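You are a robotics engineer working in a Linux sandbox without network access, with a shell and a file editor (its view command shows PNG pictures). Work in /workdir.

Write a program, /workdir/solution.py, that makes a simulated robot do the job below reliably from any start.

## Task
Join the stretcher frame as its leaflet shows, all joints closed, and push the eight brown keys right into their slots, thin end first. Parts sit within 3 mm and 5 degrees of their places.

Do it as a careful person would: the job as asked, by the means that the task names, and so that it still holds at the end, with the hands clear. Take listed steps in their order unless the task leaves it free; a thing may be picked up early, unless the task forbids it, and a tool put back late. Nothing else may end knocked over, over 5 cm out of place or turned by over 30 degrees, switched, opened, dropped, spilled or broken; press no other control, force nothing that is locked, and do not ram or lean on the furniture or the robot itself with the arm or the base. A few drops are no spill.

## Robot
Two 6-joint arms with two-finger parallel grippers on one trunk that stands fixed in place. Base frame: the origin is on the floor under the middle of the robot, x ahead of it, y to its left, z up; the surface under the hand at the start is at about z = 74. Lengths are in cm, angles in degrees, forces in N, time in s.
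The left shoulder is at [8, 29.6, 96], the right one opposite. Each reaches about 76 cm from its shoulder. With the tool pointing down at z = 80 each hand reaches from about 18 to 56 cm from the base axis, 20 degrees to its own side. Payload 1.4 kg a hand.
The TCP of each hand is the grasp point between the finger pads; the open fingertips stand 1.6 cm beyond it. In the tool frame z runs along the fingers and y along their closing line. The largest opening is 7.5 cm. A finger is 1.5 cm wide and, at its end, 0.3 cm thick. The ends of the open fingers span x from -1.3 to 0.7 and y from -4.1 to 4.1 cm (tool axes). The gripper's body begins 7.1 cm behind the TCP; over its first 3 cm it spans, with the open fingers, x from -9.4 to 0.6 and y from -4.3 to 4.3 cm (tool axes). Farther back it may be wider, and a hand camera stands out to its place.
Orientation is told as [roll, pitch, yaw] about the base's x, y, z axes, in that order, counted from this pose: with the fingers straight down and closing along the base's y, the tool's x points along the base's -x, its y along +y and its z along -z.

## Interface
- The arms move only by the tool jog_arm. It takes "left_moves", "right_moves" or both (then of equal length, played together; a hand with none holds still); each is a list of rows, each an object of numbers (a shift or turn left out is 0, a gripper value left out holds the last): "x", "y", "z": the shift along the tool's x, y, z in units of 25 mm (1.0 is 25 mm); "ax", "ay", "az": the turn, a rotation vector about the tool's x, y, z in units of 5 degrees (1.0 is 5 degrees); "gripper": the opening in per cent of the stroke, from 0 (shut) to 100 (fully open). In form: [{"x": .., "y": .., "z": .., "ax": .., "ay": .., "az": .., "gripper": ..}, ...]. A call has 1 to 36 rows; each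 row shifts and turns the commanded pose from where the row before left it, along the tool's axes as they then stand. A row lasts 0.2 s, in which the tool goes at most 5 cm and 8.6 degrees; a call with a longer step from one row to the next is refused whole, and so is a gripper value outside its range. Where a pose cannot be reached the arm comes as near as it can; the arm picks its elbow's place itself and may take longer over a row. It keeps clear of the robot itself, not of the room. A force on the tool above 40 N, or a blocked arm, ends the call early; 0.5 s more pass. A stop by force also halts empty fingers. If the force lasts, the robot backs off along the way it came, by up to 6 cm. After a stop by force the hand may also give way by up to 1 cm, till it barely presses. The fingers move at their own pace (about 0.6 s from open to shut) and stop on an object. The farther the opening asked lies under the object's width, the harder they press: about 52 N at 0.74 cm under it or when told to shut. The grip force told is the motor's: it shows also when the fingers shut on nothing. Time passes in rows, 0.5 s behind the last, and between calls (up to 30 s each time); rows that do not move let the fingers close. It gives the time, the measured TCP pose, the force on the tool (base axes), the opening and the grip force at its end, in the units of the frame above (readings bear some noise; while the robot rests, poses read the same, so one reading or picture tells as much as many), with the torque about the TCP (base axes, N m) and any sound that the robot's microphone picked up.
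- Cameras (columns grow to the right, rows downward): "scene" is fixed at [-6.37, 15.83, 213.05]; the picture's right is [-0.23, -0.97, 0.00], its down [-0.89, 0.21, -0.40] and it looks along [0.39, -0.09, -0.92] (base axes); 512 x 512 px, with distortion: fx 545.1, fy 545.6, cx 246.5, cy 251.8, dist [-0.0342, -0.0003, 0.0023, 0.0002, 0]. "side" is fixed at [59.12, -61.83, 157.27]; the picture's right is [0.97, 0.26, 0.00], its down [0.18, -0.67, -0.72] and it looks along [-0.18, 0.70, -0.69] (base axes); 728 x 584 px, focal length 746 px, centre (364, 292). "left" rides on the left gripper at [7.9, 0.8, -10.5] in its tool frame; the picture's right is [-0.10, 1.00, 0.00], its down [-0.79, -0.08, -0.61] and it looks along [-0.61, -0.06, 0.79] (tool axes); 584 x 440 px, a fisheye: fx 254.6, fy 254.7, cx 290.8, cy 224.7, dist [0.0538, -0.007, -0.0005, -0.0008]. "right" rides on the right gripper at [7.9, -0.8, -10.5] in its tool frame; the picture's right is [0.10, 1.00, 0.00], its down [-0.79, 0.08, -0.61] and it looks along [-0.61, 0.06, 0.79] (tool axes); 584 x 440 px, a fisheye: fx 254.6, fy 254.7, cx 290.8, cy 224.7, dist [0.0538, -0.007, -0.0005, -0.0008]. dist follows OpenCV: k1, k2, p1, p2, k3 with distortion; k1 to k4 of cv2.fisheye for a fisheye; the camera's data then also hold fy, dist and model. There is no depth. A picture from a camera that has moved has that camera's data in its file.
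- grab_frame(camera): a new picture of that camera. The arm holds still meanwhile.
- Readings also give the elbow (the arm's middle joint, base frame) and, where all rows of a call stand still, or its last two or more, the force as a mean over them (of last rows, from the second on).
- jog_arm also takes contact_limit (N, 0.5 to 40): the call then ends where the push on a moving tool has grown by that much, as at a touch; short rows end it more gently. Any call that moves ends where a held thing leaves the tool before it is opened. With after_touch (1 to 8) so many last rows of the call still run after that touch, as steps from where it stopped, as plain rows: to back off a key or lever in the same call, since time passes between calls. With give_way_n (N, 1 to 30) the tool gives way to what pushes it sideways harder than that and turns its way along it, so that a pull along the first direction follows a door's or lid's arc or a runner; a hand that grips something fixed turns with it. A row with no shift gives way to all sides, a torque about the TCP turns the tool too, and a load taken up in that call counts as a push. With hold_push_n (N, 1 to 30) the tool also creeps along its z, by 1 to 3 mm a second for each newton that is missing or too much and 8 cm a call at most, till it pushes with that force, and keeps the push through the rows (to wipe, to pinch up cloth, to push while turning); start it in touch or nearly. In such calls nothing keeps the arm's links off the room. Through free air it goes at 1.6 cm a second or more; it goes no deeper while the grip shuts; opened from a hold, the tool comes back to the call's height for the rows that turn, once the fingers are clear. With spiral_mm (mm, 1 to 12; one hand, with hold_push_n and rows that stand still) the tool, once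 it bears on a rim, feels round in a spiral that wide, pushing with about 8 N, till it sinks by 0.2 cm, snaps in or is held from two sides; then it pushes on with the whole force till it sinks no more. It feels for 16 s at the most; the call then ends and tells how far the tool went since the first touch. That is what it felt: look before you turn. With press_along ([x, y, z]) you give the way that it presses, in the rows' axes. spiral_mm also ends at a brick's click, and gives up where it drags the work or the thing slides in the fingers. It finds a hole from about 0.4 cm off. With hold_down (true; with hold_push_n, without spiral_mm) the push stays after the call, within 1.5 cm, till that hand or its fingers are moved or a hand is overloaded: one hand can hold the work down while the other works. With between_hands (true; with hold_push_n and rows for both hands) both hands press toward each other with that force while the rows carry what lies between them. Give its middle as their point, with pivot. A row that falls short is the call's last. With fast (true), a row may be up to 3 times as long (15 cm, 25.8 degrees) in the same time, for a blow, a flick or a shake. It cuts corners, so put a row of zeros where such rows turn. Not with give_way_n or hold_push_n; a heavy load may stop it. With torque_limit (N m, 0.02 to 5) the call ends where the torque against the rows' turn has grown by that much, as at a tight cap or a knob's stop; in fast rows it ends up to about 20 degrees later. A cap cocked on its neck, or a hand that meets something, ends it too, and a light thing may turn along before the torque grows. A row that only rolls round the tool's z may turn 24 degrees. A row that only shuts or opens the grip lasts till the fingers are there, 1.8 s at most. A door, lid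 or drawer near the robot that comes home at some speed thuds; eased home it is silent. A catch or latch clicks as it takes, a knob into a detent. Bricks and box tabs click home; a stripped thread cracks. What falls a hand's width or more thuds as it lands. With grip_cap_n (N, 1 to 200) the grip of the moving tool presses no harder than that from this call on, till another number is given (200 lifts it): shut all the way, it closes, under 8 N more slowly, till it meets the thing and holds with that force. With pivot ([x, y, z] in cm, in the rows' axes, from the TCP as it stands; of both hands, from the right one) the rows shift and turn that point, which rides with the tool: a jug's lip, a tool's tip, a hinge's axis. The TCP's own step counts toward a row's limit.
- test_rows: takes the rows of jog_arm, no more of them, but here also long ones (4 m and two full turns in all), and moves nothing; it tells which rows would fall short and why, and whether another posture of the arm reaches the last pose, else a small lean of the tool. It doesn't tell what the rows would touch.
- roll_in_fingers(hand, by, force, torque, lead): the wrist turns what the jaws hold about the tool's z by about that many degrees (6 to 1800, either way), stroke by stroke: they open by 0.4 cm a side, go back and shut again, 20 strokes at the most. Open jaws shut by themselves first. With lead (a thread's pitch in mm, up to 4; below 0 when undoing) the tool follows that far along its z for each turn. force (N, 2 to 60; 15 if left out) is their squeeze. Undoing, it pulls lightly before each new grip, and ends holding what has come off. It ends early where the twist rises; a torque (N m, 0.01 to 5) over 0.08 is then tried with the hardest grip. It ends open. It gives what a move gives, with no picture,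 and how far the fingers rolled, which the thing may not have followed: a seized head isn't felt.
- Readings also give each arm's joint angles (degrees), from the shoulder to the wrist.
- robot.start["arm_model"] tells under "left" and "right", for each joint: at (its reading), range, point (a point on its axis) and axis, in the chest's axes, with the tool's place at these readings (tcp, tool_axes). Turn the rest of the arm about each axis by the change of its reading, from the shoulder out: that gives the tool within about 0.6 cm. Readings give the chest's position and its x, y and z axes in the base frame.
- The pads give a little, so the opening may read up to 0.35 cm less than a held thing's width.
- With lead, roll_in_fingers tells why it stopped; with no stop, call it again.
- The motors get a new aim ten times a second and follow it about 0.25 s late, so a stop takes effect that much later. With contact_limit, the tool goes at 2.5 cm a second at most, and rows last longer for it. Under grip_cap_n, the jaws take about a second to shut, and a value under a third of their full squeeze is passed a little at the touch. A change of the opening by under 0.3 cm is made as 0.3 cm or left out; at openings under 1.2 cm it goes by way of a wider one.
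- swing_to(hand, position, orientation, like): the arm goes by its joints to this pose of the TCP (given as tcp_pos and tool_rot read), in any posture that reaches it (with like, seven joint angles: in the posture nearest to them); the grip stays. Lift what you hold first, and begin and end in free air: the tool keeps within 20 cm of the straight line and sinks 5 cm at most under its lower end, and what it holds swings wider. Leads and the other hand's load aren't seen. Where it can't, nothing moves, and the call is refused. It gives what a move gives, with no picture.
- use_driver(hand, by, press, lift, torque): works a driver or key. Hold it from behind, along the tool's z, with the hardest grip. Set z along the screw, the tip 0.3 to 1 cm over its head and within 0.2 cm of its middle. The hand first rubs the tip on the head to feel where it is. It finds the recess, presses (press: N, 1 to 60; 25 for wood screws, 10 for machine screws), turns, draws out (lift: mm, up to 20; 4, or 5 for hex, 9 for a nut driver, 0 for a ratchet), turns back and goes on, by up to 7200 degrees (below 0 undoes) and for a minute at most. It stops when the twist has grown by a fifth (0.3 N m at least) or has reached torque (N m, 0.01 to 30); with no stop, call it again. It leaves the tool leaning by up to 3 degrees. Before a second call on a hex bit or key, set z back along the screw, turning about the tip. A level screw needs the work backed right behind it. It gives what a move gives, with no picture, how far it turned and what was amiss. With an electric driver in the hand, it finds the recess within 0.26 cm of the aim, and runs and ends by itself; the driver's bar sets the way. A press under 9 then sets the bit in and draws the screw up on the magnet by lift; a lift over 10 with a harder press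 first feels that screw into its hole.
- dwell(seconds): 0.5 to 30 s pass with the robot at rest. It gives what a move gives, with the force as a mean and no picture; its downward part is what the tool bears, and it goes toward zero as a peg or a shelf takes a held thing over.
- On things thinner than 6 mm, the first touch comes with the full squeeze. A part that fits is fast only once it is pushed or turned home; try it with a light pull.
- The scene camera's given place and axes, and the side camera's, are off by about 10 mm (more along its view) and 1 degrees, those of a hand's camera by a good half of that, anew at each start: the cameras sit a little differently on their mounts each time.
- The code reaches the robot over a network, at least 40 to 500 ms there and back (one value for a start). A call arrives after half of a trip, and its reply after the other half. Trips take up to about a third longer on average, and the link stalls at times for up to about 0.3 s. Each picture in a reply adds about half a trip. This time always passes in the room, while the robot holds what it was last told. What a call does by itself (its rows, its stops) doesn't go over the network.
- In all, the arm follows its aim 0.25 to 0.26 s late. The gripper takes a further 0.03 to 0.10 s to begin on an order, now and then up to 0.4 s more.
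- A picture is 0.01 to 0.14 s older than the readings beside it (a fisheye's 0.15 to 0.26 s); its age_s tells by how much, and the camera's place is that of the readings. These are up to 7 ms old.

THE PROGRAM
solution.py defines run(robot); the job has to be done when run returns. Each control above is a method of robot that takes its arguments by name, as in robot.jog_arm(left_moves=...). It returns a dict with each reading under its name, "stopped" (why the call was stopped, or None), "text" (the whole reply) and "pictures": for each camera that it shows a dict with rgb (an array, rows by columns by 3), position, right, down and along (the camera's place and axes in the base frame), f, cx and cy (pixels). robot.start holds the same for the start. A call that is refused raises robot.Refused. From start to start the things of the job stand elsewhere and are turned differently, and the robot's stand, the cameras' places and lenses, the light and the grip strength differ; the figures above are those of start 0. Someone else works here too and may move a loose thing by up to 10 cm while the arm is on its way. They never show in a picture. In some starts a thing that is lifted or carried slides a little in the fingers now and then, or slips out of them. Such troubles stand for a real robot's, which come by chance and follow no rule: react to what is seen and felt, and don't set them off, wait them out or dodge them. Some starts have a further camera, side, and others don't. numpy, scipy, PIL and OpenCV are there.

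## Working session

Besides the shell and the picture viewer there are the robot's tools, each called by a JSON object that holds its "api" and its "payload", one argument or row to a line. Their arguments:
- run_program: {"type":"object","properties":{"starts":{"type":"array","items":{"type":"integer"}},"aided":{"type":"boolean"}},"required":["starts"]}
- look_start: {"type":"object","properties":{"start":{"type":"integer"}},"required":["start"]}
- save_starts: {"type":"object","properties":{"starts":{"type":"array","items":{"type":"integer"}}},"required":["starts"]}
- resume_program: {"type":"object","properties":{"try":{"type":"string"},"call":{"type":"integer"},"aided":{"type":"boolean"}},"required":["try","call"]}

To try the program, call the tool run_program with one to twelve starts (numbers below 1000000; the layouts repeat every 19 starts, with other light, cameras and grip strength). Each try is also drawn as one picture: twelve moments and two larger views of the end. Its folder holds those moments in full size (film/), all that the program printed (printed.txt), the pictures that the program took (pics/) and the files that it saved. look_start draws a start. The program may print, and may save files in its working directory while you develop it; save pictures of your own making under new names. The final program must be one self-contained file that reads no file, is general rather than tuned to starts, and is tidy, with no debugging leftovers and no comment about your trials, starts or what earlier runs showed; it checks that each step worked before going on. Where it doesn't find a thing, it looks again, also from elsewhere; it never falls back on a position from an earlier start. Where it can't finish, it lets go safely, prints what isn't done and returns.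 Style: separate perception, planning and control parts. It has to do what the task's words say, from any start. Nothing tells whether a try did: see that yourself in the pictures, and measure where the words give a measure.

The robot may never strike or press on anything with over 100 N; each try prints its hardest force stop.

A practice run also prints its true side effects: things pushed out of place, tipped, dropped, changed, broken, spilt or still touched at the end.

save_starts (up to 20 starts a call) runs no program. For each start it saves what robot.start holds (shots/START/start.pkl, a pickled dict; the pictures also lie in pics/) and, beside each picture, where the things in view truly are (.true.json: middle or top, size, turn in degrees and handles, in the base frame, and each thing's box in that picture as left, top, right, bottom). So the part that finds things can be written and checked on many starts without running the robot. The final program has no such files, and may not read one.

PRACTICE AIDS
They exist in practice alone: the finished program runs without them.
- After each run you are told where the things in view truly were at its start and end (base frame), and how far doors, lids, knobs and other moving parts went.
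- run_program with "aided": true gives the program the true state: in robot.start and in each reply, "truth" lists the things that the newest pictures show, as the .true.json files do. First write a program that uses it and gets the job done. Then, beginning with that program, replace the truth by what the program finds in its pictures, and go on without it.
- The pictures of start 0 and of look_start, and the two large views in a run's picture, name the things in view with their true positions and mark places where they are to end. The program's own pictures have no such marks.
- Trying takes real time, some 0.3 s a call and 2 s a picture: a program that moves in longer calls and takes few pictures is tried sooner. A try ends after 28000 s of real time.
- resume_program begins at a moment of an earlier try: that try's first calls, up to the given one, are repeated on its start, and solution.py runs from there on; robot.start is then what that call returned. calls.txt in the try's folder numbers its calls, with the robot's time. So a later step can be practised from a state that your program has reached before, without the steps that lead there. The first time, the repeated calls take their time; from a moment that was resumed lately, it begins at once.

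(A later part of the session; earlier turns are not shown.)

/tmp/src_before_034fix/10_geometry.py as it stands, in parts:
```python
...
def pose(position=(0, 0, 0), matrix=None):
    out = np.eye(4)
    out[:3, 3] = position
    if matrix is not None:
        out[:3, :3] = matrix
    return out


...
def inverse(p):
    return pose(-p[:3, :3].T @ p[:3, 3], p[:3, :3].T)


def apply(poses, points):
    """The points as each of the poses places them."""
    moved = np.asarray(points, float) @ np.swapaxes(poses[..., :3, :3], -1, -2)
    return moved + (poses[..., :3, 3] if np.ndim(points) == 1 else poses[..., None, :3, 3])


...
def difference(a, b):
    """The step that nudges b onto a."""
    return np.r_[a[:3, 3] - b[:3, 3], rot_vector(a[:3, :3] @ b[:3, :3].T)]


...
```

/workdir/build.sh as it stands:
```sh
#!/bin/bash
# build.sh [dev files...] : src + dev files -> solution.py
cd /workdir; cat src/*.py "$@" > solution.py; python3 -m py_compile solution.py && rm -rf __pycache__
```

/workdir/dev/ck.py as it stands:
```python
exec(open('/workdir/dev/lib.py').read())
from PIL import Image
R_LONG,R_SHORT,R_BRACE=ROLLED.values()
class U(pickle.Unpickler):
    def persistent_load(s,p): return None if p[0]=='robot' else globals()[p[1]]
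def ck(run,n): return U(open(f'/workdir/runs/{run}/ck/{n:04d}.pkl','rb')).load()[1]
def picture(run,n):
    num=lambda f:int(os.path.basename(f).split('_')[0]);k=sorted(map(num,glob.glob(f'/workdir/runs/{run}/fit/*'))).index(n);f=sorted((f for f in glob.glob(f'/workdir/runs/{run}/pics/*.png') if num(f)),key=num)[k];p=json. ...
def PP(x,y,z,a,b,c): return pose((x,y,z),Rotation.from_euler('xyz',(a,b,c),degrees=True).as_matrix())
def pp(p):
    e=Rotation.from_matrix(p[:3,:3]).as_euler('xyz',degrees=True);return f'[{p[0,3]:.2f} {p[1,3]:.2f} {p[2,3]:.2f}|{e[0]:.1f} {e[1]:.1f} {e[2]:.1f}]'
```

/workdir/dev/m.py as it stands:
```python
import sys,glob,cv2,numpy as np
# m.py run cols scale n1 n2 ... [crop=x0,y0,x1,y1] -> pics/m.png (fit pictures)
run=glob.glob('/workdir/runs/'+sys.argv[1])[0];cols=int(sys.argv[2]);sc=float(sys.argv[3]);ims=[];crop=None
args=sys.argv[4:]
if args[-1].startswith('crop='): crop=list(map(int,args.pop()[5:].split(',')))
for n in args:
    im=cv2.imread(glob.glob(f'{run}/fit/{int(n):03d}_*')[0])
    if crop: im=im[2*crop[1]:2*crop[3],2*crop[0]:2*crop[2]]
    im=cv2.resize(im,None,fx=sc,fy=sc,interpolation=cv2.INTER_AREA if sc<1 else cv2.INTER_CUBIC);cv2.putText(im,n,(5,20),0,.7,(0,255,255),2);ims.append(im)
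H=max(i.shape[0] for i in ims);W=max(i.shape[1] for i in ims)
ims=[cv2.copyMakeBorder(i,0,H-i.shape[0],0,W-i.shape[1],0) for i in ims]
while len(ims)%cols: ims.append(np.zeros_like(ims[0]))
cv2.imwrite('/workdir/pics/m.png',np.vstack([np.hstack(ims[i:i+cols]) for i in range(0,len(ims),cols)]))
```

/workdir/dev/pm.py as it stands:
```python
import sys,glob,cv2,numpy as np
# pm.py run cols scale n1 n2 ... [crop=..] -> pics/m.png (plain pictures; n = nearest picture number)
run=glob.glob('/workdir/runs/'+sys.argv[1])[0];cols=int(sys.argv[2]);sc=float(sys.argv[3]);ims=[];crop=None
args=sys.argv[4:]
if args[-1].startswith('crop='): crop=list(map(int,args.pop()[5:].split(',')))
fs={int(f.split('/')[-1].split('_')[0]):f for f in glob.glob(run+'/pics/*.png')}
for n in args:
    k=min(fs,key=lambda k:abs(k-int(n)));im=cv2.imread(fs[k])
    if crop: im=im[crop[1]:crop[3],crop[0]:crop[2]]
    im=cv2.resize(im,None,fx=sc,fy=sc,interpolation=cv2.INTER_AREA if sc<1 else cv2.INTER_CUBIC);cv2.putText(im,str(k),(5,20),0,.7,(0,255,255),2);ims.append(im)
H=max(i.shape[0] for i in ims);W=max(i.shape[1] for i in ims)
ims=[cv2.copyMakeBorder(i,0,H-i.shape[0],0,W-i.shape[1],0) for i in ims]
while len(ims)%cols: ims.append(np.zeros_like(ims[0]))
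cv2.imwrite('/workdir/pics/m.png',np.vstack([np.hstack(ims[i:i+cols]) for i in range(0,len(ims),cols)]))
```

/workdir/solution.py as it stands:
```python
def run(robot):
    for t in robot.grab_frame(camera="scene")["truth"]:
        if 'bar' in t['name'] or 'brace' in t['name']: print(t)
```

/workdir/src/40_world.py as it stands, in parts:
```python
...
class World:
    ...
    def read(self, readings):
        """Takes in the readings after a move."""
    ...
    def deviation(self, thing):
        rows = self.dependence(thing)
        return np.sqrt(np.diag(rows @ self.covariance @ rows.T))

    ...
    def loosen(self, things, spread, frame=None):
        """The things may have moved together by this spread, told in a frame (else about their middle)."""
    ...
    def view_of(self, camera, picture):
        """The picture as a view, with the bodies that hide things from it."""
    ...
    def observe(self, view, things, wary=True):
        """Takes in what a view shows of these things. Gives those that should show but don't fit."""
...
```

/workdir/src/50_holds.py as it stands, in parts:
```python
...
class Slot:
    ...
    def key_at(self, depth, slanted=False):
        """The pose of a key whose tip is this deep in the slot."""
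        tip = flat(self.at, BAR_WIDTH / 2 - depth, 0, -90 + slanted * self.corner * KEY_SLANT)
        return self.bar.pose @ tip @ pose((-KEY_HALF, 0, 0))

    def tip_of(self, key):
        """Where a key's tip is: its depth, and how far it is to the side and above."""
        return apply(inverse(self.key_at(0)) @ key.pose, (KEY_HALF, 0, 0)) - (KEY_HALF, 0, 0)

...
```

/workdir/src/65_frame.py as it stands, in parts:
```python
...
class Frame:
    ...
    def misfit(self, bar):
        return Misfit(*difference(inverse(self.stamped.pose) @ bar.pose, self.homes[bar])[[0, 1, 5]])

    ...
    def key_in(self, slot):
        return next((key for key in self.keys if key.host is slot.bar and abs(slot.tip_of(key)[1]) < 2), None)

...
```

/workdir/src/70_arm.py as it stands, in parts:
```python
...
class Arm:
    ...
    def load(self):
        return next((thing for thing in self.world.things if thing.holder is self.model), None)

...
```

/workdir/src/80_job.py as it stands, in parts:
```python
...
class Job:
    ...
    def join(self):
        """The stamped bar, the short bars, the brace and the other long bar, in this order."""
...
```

```bash
cd /workdir && cat dev/lib.py | head -20; ./build.sh; cat > /tmp/t1.py <<'E'
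exec(open('/workdir/dev/ck.py').read())
for n in (1654,1678,1573):
  for s in (0,0.3,0.6):
    J=ck('038_start70',n);W=J.world;F=J.frame
    p,cam=picture('038_start70',n)
    print(n,s,'before',np.round(F.misfit(F.closing),2),np.round(W.deviation(F.closing),2),np.round(W.deviation(F.stamped),2))
    for b in W.longs: W.loosen([b],(s,0,0,0,0,0),b.pose)
    v=W.view_of(cam,p);m=W.observe(v,W.things)
    print('   after',np.round(F.misfit(F.closing),2),[(b.matched,b.shown) for b in (F.stamped,F.closing)],[np.round(F.misfit(b),2) for b in F.pieces])
E
python3 /tmp/t1.py; python3 dev/m.py 038_start70 2 0.75 1651 1654
```

```text
import glob,os,pickle,json,sys,time
def source(upto='99'):
    return ''.join(open(f).read() for f in sorted(glob.glob('/workdir/src/*.py')) if os.path.basename(f)[:2]<=upto)
exec(compile(source(os.environ.get('UPTO','99')),'solution','exec'))
def draw(view,bodies,outline=None,sc=2,crop=None):
    im=cv2.resize(view.rgb.astype(np.uint8)[...,::-1],None,fx=sc,fy=sc,interpolation=cv2.INTER_CUBIC)
    o=outline or Outline(view,bodies)
    px=view.pixels(o.points(view,bodies))
    g=getattr(o,'good',np.ones(len(px),bool))
    for p,k in zip(px,g):
        cv2.circle(im,tuple(np.rint(((p+.5)*sc-.5)*16).astype(int).tolist()),16,(255,0,0) if k else (0,0,255),-1,cv2.LINE_AA,4)
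    if crop: im=im[crop[1]*sc:crop[3]*sc,crop[0]*sc:crop[2]*sc]
    return im
def grid(ims,cols):
    H=max(i.shape[0] for i in ims);W=max(i.shape[1] for i in ims)
    ims=[cv2.copyMakeBorder(i,0,H-i.shape[0],0,W-i.shape[1],0) for i in ims]
    while len(ims)%cols: ims.append(np.zeros_like(ims[0]))
    return np.vstack([np.hstack(ims[i:i+cols]) for i in range(0,len(ims),cols)])
def true_pose(t):
    n=t['name'];x,y,z=t['centre'];a=t['yaw']
1654 0 before [0.53 0.24 0.  ] [0.37 0.39 0.   0.05 0.05 0.36] [0.37 0.41 0.   0.01 0.02 0.36]
   after [ 0.53  0.24 -0.01] [(154, 180), (48, 74)] [array([-0.13,  0.1 ,  0.7 ]), array([-0.09,  0.12,  0.44]), array([-0.05,  0.08,  0.71])]
1654 0.3 before [0.53 0.24 0.  ] [0.37 0.39 0.   0.05 0.05 0.36] [0.37 0.41 0.   0.01 0.02 0.36]
   after [-0.22  0.24 -0.01] [(154, 180), (81, 87)] [array([-0.13,  0.1 ,  0.7 ]), array([-0.1 ,  0.12,  0.45]), array([-0.06,  0.08,  0.72])]
1654 0.6 before [0.53 0.24 0.  ] [0.37 0.39 0.   0.05 0.05 0.36] [0.37 0.41 0.   0.01 0.02 0.36]
   after [-0.22  0.24 -0.01] [(154, 180), (81, 88)] [array([-0.13,  0.1 ,  0.7 ]), array([-0.09,  0.12,  0.44]), array([-0.05,  0.08,  0.71])]
1678 0 before [ 0.45  0.2  -0.05] [0.37 0.39 0.   0.05 0.05 0.35] [0.37 0.41 0.   0.01 0.02 0.36]
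   after [ 0.46  0.2  -0.07] [(159, 179), (131, 167)] [array([-0.14,  0.1 ,  0.76]), array([-0.1 ,  0.1 ,  0.69]), array([-0.13,  0.07,  0.66])]
1678 0.3 before [ 0.45  0.2  -0.05] [0.37 0.39 0.   0.05 0.05 0.35] [0.37 0.41 0.   0.01 0.02 0.36]
   after [-0.23  0.2  -0.07] [(159, 179), (168, 181)] [array([-0.14,  0.1 ,  0.75]), array([-0.1 ,  0.1 ,  0.69]), array([-0.13,  0.06,  0.66])]
1678 0.6 before [ 0.45  0.2  -0.05] [0.37 0.39 0.   0.05 0.05 0.35] [0.37 0.41 0.   0.01 0.02 0.36]
   after [-0.23  0.2  -0.07] [(159, 179), (168, 181)] [array([-0.14,  0.1 ,  0.75]), array([-0.1 ,  0.1 ,  0.69]), array([-0.13,  0.07,  0.66])]
1573 0 before [ 0.6   0.24 -0.  ] [0.37 0.39 0.   0.05 0.05 0.36] [0.37 0.41 0.   0.01 0.02 0.36]
   after [ 0.6   0.24 -0.02] [(157, 180), (132, 168)] [array([-0.1 ,  0.11,  0.4 ]), array([-0.06,  0.11,  0.34]), array([-0.04,  0.07,  0.34])]
1573 0.3 before [ 0.6   0.24 -0.  ] [0.37 0.39 0.   0.05 0.05 0.36] [0.37 0.41 0.   0.01 0.02 0.36]
   after [-0.17  0.24 -0.01] [(157, 180), (172, 185)] [array([-0.1 ,  0.11,  0.4 ]), array([-0.07,  0.12,  0.35]), array([-0.04,  0.08,  0.33])]
1573 0.6 before [ 0.6   0.24 -0.  ] [0.37 0.39 0.   0.05 0.05 0.36] [0.37 0.41 0.   0.01 0.02 0.36]
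   after [-0.17  0.24 -0.01] [(157, 180), (172, 185)] [array([-0.1 ,  0.11,  0.4 ]), array([-0.06,  0.11,  0.34]), array([-0.04,  0.08,  0.34])]
```

View /workdir/pics/m.png

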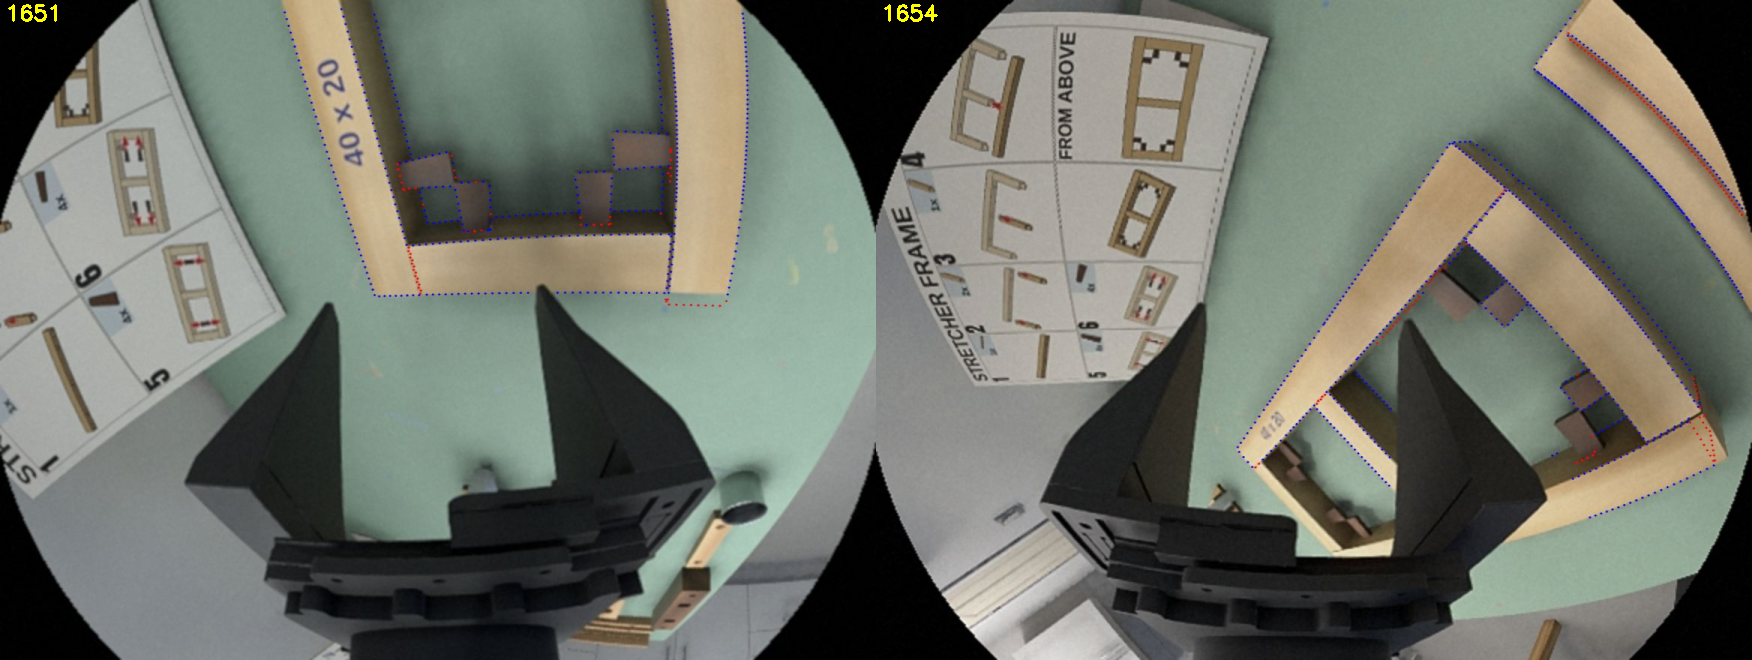

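```bash
cd /workdir && wc -l runs/037_start63/calls.txt; cat runs/037_start63/printed.txt; ls runs/037_start63/pics | grep png | sort -n | sed 's/.png//' | sed 's/_left/l/;s/_right/r/;s/_scene/S/' | awk '$1+0>380' | tr '\n' ' '
```

```text
948 runs/037_start63/calls.txt
Not done: 1 of the keys are not right in.
382l 386l 390l 395l 399l 401l 403l 407r 409r 411r 415r 417r 424r 426r 430l 434l 437l 445l 447l 453l 456l 460l 463l 466l 468l 472l 480l 483r 486r 490r 499r 501r 508r 510r 513l 516l 517l 524l 526l 532l 535l 540l 543l 547l 549l 552l 563l 567r 570r 571r 575r 577r 584r 586r 589l 591l 592l 598l 600l 604l 607l 610l 614l 618l 621l 623l 626l 634l 637r 639r 641r 648r 650r 656r 658r 661l 663l 665l 673l 675l 681l 684l 687l 691l 694l 698l 700l 703l 711l 714r 717r 718r 724r 726r 733r 735r 738l 740l 741l 747l 749l 754l 757l 760l 763l 767l 770l 774l 776l 781l 790l 793r 795r 799r 808r 810r 817r 819r 823l 825l 826l 831l 834l 839l 842l 845l 849l 852l 857l 859l 868l 871r 873r 874r 878r 880r 886r 888r 892l 894l 895l 899l 901l 905l 908l 912l 915l 919l 921l 924l 936l 939r 942r 946r 954r 958r 960r 962r 964r 966r 968r 970r 973l 976l 978l 992l 995l 997l 999l 1003l 1005l 1007l 
```

```bash
cd /workdir && python3 dev/pm.py 037_start63 5 0.6 407 415 483 490 499 501 508 567 575 637 641 648 650 714 724 793 799 808 871 878 939 946 954 960 1007
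```

```text
(no output)
```

View /workdir/pics/m.png

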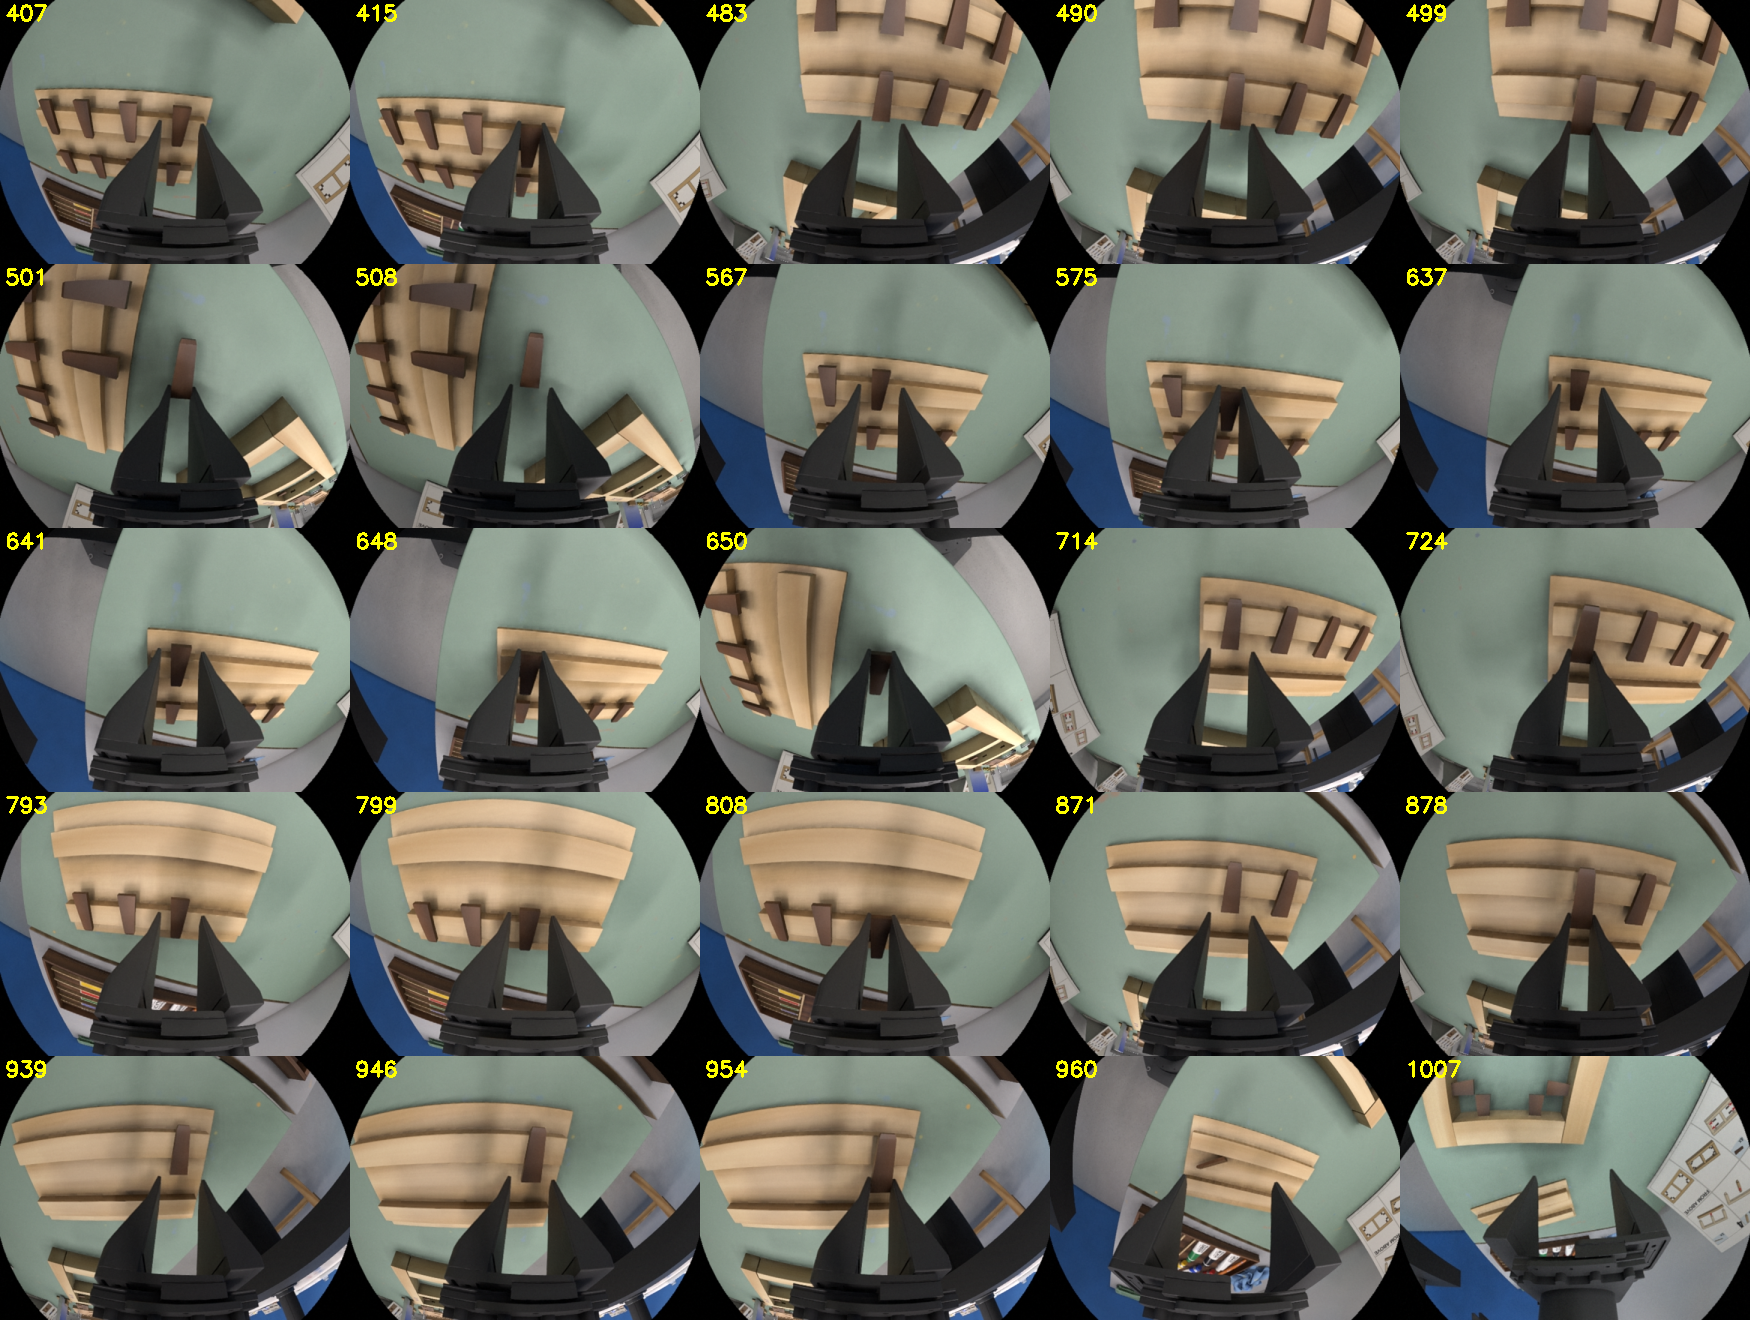

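```bash
cd /workdir && python3 dev/pm.py 037_start63 4 1.0 954 958 960 962 964 966 968 970 crop=80,20,510,380; sed -n 890,915p runs/037_start63/calls.txt | tr '\n' ';'
```

```text
890 1435.7 s jog_arm;891 1436.5 s jog_arm;892 1437.3 s jog_arm;893 1440.0 s jog_arm;894 1441.5 s jog_arm;895 1441.5 s grab_frame;896 1444.8 s jog_arm;897 1446.0 s jog_arm;898 1446.8 s jog_arm;899 1446.9 s grab_frame;900 1452.7 s jog_arm;901 1452.8 s grab_frame;902 1459.3 s jog_arm;903 1459.4 s grab_frame;904 1463.3 s jog_arm;905 1463.3 s grab_frame;906 1465.8 s jog_arm;907 1465.9 s grab_frame;908 1473.5 s jog_arm;909 1473.5 s grab_frame;910 1478.4 s jog_arm;911 1478.5 s grab_frame;912 1484.2 s jog_arm;913 1488.3 s jog_arm;914 1488.4 s grab_frame;915 1494.7 s jog_arm;
```

View /workdir/pics/m.png

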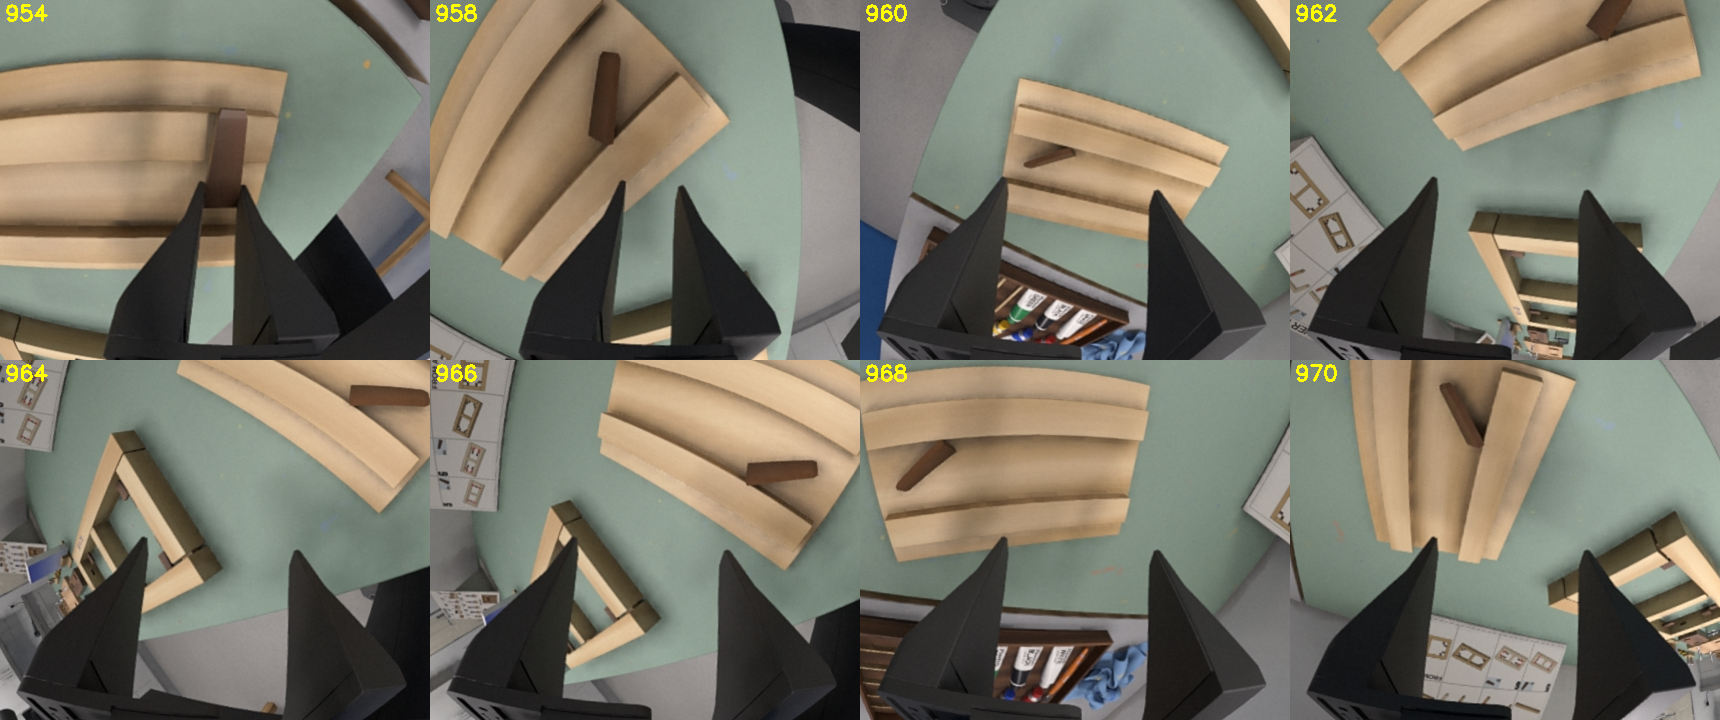

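```bash
cd /workdir && ls runs/037_start62/pics | grep png | sort -n | sed 's/.png//' | sed 's/_left/l/;s/_right/r/;s/_scene/S/' | tr '\n' ' '; tail -30 runs/037_start62/calls.txt | tr '\n' ';'; python3 dev/pm.py 037_start62 4 0.7 $(ls runs/037_start62/pics | grep png | sort -n | tail -12 | cut -d_ -f1)
```

```text
000l 000r 000S 000_side 004S 007r 010r 013r 017l 020l 023l 025l 030r 035l 039r 043l 046l 048l 051l 053l 055l 058S 061l 066l 069l 075l 078l 087l 089l 096l 098l 105l 107l 114l 116l 119l 125l 129r 131r 137r 141l 145l 152l 154l 162l 164l 171l 174l 181l 185r 187r 192r 195r 202r 206l 212l 214l 220l 223l 227l 234l 236l 243l 245l 253l 257l 267l 271l 275l 279l 283l 295l 301l 305l 310l 318l 321l 323l 256 479.1 s jog_arm;257 480.9 s jog_arm;258 481.0 s grab_frame;259 482.9 s jog_arm;260 483.9 s jog_arm;261 485.0 s jog_arm;262 485.9 s jog_arm;263 487.0 s jog_arm;264 487.2 s grab_frame;265 488.5 s jog_arm;266 489.6 s jog_arm;267 490.6 s jog_arm;268 490.8 s grab_frame;269 492.1 s jog_arm;270 493.0 s jog_arm;271 493.9 s jog_arm;272 494.1 s grab_frame;273 496.4 s jog_arm;274 498.3 s jog_arm;275 499.6 s jog_arm;276 500.9 s jog_arm;277 502.2 s jog_arm;278 503.5 s jog_arm;279 505.2 s jog_arm;280 505.4 s grab_frame;281 507.3 s jog_arm;282 509.0 s jog_arm;283 509.2 s grab_frame;284 511.2 s jog_arm;285 511.4 s grab_frame;
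```

View /workdir/pics/m.png

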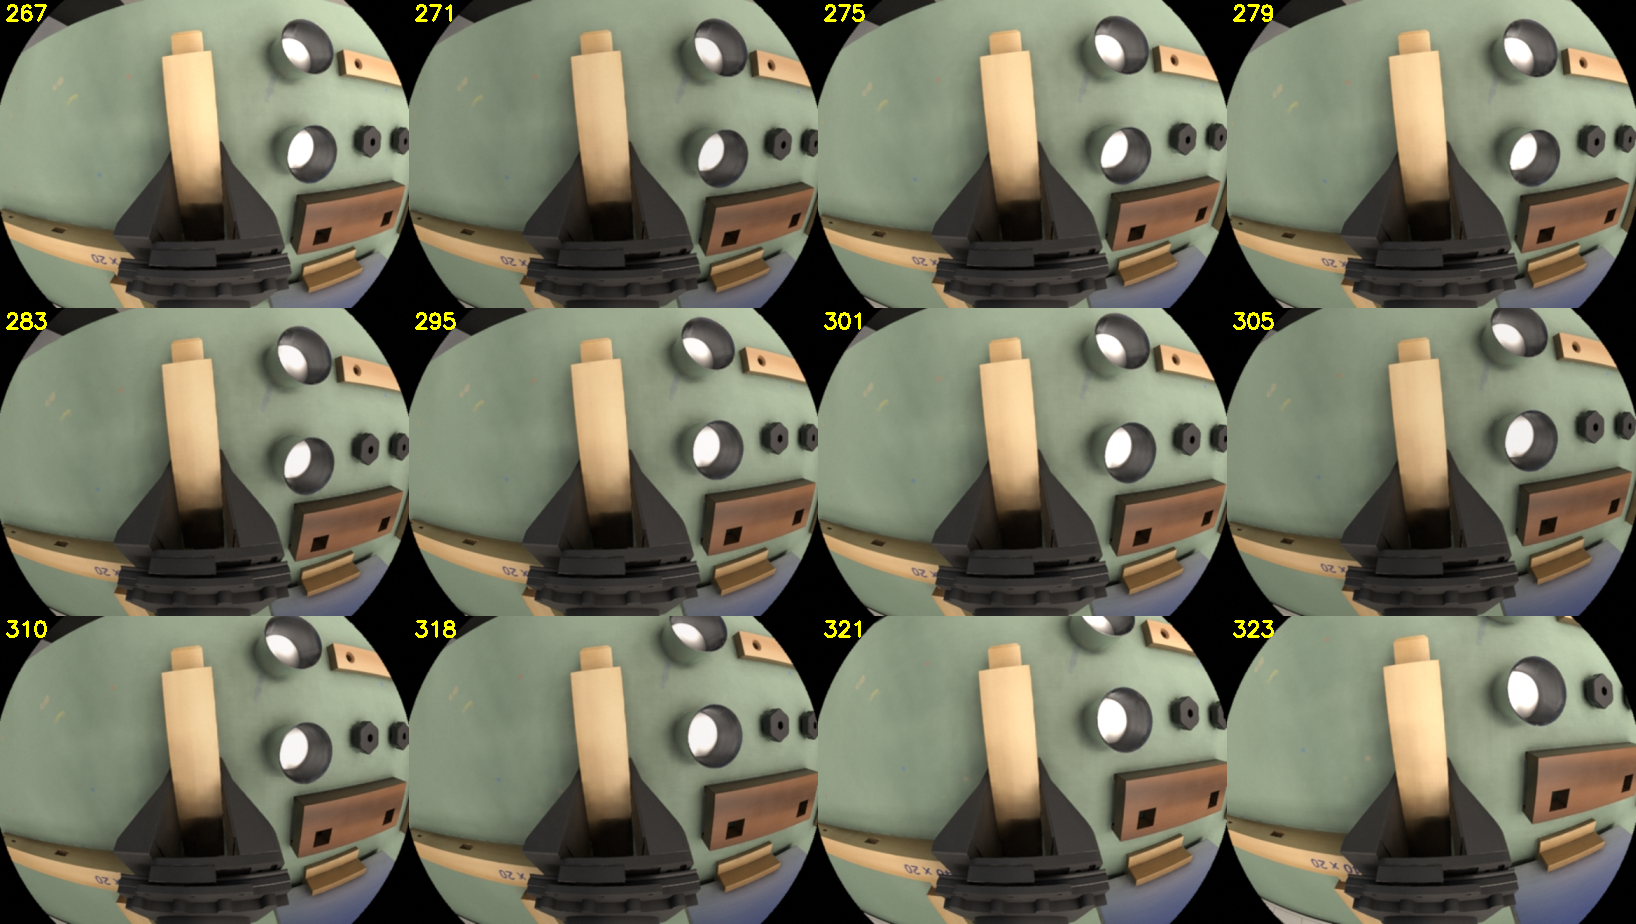

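```bash
cd /workdir && python3 dev/pm.py 037_start62 4 0.7 206 220 223 227 234 243 245 253
```

```text
(no output)
```

View /workdir/pics/m.png

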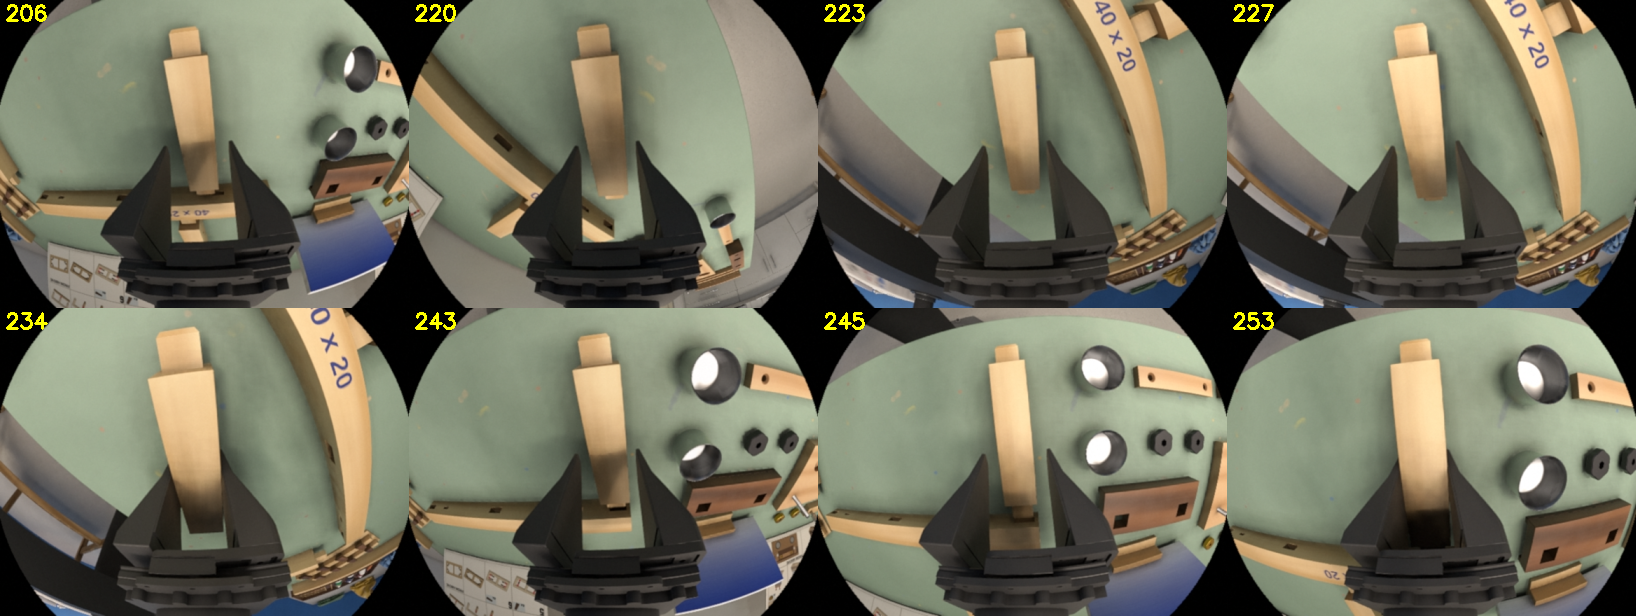

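```bash
cd /workdir && cat > /tmp/t2.py <<'E'
exec(open('/workdir/dev/ck.py').read())
r=np.array([-0.10,1,0]);d=np.array([-0.79,-0.08,-0.61]);a=np.array([-0.61,-0.06,0.79])
M=pose((7.9,0.8,-10.5),Rotation.from_matrix(np.stack([r,d,a],1)).as_matrix())
for n in (245,253,257,267,271,275,279,283,295,301,305,310,318,321,323):
    p=json.load(open(f'/workdir/runs/037_start62/pics/{n}_left.json'))
    C=pose(p['position'],Rotation.from_matrix(np.stack([p['right'],p['down'],p['along']],1)).as_matrix())
    T=C@inverse(M)
    print(n,np.round(T[:3,3],1),'z axis',np.round(T[:3,2],2),'heel',np.round(apply(T,np.array([-9.2,0,-5.6])),1),np.round(apply(T,np.array([-6.5,0,-4.9])),1),'tip',np.round(apply(T,FINGERTIPS),1))
E
python3 /tmp/t2.py
```

```text
245 [41.8 33.2 80.2] z axis [-0.32  0.   -0.95] heel [52.3 33.3 82.5] [49.6 33.3 82.7] tip [41.2 33.2 78.7]
253 [40.3 32.8 75.7] z axis [-0.34  0.   -0.94] heel [50.8 33.  77.9] [48.  32.9 78.1] tip [39.6 32.8 74.2]
257 [40.6 33.1 75.9] z axis [-0.33  0.   -0.94] heel [51.1 33.4 78.2] [48.4 33.3 78.4] tip [40.  33.1 74.4]
267 [42.  33.1 75.8] z axis [-0.36 -0.   -0.93] heel [52.6 33.3 77.8] [49.8 33.2 78.1] tip [41.3 33.1 74.4]
271 [41.7 33.2 75.7] z axis [-0.33  0.   -0.94] heel [52.2 33.4 77.9] [49.4 33.4 78.2] tip [41.1 33.2 74.2]
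275 [41.6 33.6 75.9] z axis [-0.3   0.02 -0.95] heel [52.1 33.5 78.5] [49.3 33.5 78.6] tip [41.  33.6 74.4]
279 [41.4 33.5 75.9] z axis [-0.32  0.02 -0.95] heel [51.9 33.4 78.3] [49.1 33.4 78.5] tip [40.8 33.5 74.4]
283 [41.5 33.3 75.9] z axis [-0.31  0.02 -0.95] heel [52.  33.2 78.3] [49.2 33.2 78.5] tip [40.9 33.4 74.4]
295 [42.7 33.3 75.9] z axis [-0.36  0.01 -0.93] heel [53.3 33.2 77.8] [50.5 33.2 78.1] tip [42.  33.3 74.4]
301 [42.5 33.4 75.6] z axis [-0.33  0.01 -0.95] heel [53.1 33.4 77.9] [50.3 33.4 78.1] tip [41.9 33.4 74.1]
305 [43.2 33.8 75.9] z axis [-0.3   0.03 -0.95] heel [53.6 33.4 78.5] [50.8 33.5 78.7] tip [42.6 33.9 74.4]
310 [42.9 33.7 75.9] z axis [-0.3   0.03 -0.95] heel [53.3 33.2 78.4] [50.6 33.3 78.5] tip [42.3 33.7 74.4]
318 [44.1 33.7 75.5] z axis [-0.32  0.03 -0.95] heel [54.6 33.2 77.9] [51.8 33.3 78.1] tip [43.5 33.8 74.1]
321 [45.4 33.7 75.4] z axis [-0.31  0.03 -0.95] heel [55.9 33.2 77.9] [53.1 33.3 78. ] tip [44.8 33.7 73.9]
323 [47.5 33.7 75. ] z axis [-0.25  0.03 -0.97] heel [57.8 33.1 78.1] [55.  33.3 78.1] tip [47.  33.7 73.5]
```

```bash
cd /workdir && cat > dev/mis.py <<'E'
import re,glob,sys,collections
for pat in sys.argv[1:]:
  for f in sorted(glob.glob(f'/workdir/runs/{pat}*/log.txt')):
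    last={};out=[];n=0;ctx=''
    for l in open(f):
        if re.match(r'  \w',l): ctx=l.split()[0]+':'+(l.split()[1].split('[')[0] if len(l.split())>1 else '')
        if not l.startswith('    look') or ' scene ' in l: continue
        n+=1
        for t,m,s,b in re.findall(r' (\w+):(\d+)/(\d+)(!?)',l):
            m,s=int(m),int(s)
            if b and last.get(t)!=(m,s) and m<0.55*s and s>=(15 if t[0]=='k' else 40) and t[0]!='r': out.append(f'{l.split()[1]}:{t}:{m}/{s}'+('*' if ctx.endswith(':'+t) else ''))
            last[t]=(m,s)
    bars=[o for o in out if ':k' not in o];keys=[o for o in out if ':k' in o]
    print(f.split('/')[-2],n,'bars',len(bars),' '.join(bars[:8]),'| keys',len(keys),' '.join(o for o in keys if '*' in o))
E
python3 dev/mis.py 036 038
```

```text
036_start50 230 bars 0  | keys 40 
036_start51 246 bars 0  | keys 22 
036_start52 240 bars 0  | keys 30 
036_start53 259 bars 0  | keys 29 
036_start54 245 bars 0  | keys 29 
036_start55 238 bars 0  | keys 36 
036_start56 229 bars 0  | keys 23 
036_start57 293 bars 0  | keys 18 
036_start58 274 bars 2 168:s5:12/175* 188:s5:33/149* | keys 22 
036_start59 227 bars 2 694:s4:82/152 779:s4:75/150 | keys 32 
036_start60 263 bars 0  | keys 20 
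036_start61 264 bars 0  | keys 22 
038_start100 274 bars 0  | keys 56 
038_start108 247 bars 0  | keys 30 
038_start62 270 bars 0  | keys 54 
038_start63 275 bars 0  | keys 54 
038_start70 415 bars 45 183:s5:4/189* 187:s5:0/190* 189:s5:3/173* 192:s5:2/163* 196:s5:0/164* 198:s5:0/169* 204:s5:0/174* 206:s5:0/112* | keys 38 
038_start81 278 bars 0  | keys 61 
038_start82 290 bars 0  | keys 31 
038_start89 288 bars 1 848:s4:85/155 | keys 61 496:k8:8/16* 898:k9:13/28*
```

```bash
cd /workdir && ls runs/038_start81; cat > dev/ky.py <<'E'
exec(open('/workdir/dev/ck.py').read())
for pat in sys.argv[1:]:
  for d in sorted(glob.glob(f'/workdir/runs/{pat}*')):
    fs=sorted(glob.glob(d+'/ck/*.pkl'))
    if not fs: continue
    J=ck(os.path.basename(d),int(os.path.basename(fs[-1])[:4]));F=J.frame;o=[]
    if not F: continue
    for s in F.slots:
        k=F.key_in(s)
        if k: o.append(f'{difference(k.pose,s.key_at(KEY_HOME))[5]*(s.corner or np.sign(s.at)):5.1f}({s.tip_of(k)[0]:.2f})')
    print(os.path.basename(d),' '.join(o))
E
python3 dev/ky.py 036 038
```

```text
calls.txt
ck
film
film.png
fit
log.txt
pics
printed.txt
solution.py
036_start50  -0.4(2.38)  -0.7(2.39)  -0.7(2.43)  -0.2(2.41)  -0.6(2.41)   0.0(2.42)   0.9(2.41)  -0.4(2.41)
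036_start51  -0.2(2.31)  -1.0(2.37)  -0.0(2.43)   0.6(2.39)   1.2(2.41)   0.3(2.40)   1.5(2.40)   1.0(2.41)
036_start52  -0.5(2.40)   0.0(2.39)  -0.1(2.41)  -0.3(2.41)   0.0(2.41)   0.0(2.39)   0.7(2.42)   0.1(2.43)
036_start53   0.4(2.34)  -1.0(2.52)  -0.6(2.40)  -2.0(2.45)   0.2(2.42)   0.4(2.42)   1.1(2.41)   0.6(2.42)
036_start54  -0.7(2.38)  -1.2(2.61)  -0.2(2.43)   0.2(2.41)   0.6(2.41)   0.2(2.40)   0.7(2.42)   0.2(2.42)
036_start55  -0.5(2.38)  -0.0(2.37)  -0.1(2.41)   0.2(2.41)   0.2(2.41)   0.1(2.42)   0.7(2.40)   0.0(2.39)
036_start56  -0.5(2.29)  -1.2(2.56)  -0.0(2.41)   0.1(2.42)  -0.2(2.40)   1.0(2.43)   0.9(2.41)   0.5(2.42)
036_start57   0.2(2.34)  -0.0(2.41)  -0.8(2.41)   1.4(2.41)   0.8(2.43)   0.5(2.42)   0.8(2.42)   0.0(2.42)
036_start58   0.2(2.37)   0.3(2.41)  -0.3(2.40)  -0.1(2.39)   0.5(2.41)   0.7(2.40)   0.8(2.40)   0.8(2.41)
036_start59  -0.3(2.40)  -0.5(2.40)   0.0(2.43)   0.8(2.41)  -0.1(2.41)   0.4(2.40)   1.3(2.43)   0.2(2.43)
036_start60   0.0(2.32)  -1.1(2.39)  -0.6(2.37)   0.7(2.31)  -0.3(2.41)   0.4(2.40)   1.2(2.40)   0.4(2.42)
036_start61   0.1(2.34)  -0.3(2.71)  -0.4(2.40)   0.0(2.39)  -0.1(2.41)   0.4(2.39)   1.8(2.30)   0.2(2.39)
038_start100  -0.4(2.39)  -1.0(2.55)  -0.5(2.38)   0.3(2.40)  -0.1(2.40)   0.9(2.40)   1.0(2.41)   0.1(2.43)
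038_start108  -0.2(2.38)  -1.5(2.53)   1.1(2.42)  -0.0(2.31)   1.3(2.40)   0.7(2.41)   0.8(2.41)   0.7(2.40)
038_start62  -0.6(2.31)  -0.3(2.38)  -0.4(2.40)  -0.1(2.40)   0.4(2.41)  -0.1(2.41)   0.7(2.41)   0.2(2.41)
038_start63  -1.5(2.36)  -1.4(2.44)  -1.1(2.41)  -1.0(2.36)  -0.0(2.41)   0.7(2.41)   1.0(2.40)   0.3(2.42)
038_start70  -1.0(2.05)  -0.5(2.37)  -0.5(2.39)  -0.0(2.29)   0.5(2.40)   0.4(2.40)  -1.3(2.31)   4.0(2.37)
038_start81  -0.5(2.37)  -1.1(2.50)   0.6(2.37)  -0.1(2.40)   0.4(2.40)   2.3(2.41)   1.3(2.41)  -0.1(2.41)
038_start82  -0.1(2.33)  -0.9(2.43)   0.1(2.39)  -0.0(2.42)   0.1(2.41)   0.4(2.42)   0.8(2.40)   0.6(2.41)
038_start89  -0.9(2.48)  -0.3(2.40)  -0.8(2.42)  -3.4(2.30)   0.8(2.40)   0.5(2.41)   1.9(2.31)   0.8(2.41)
```

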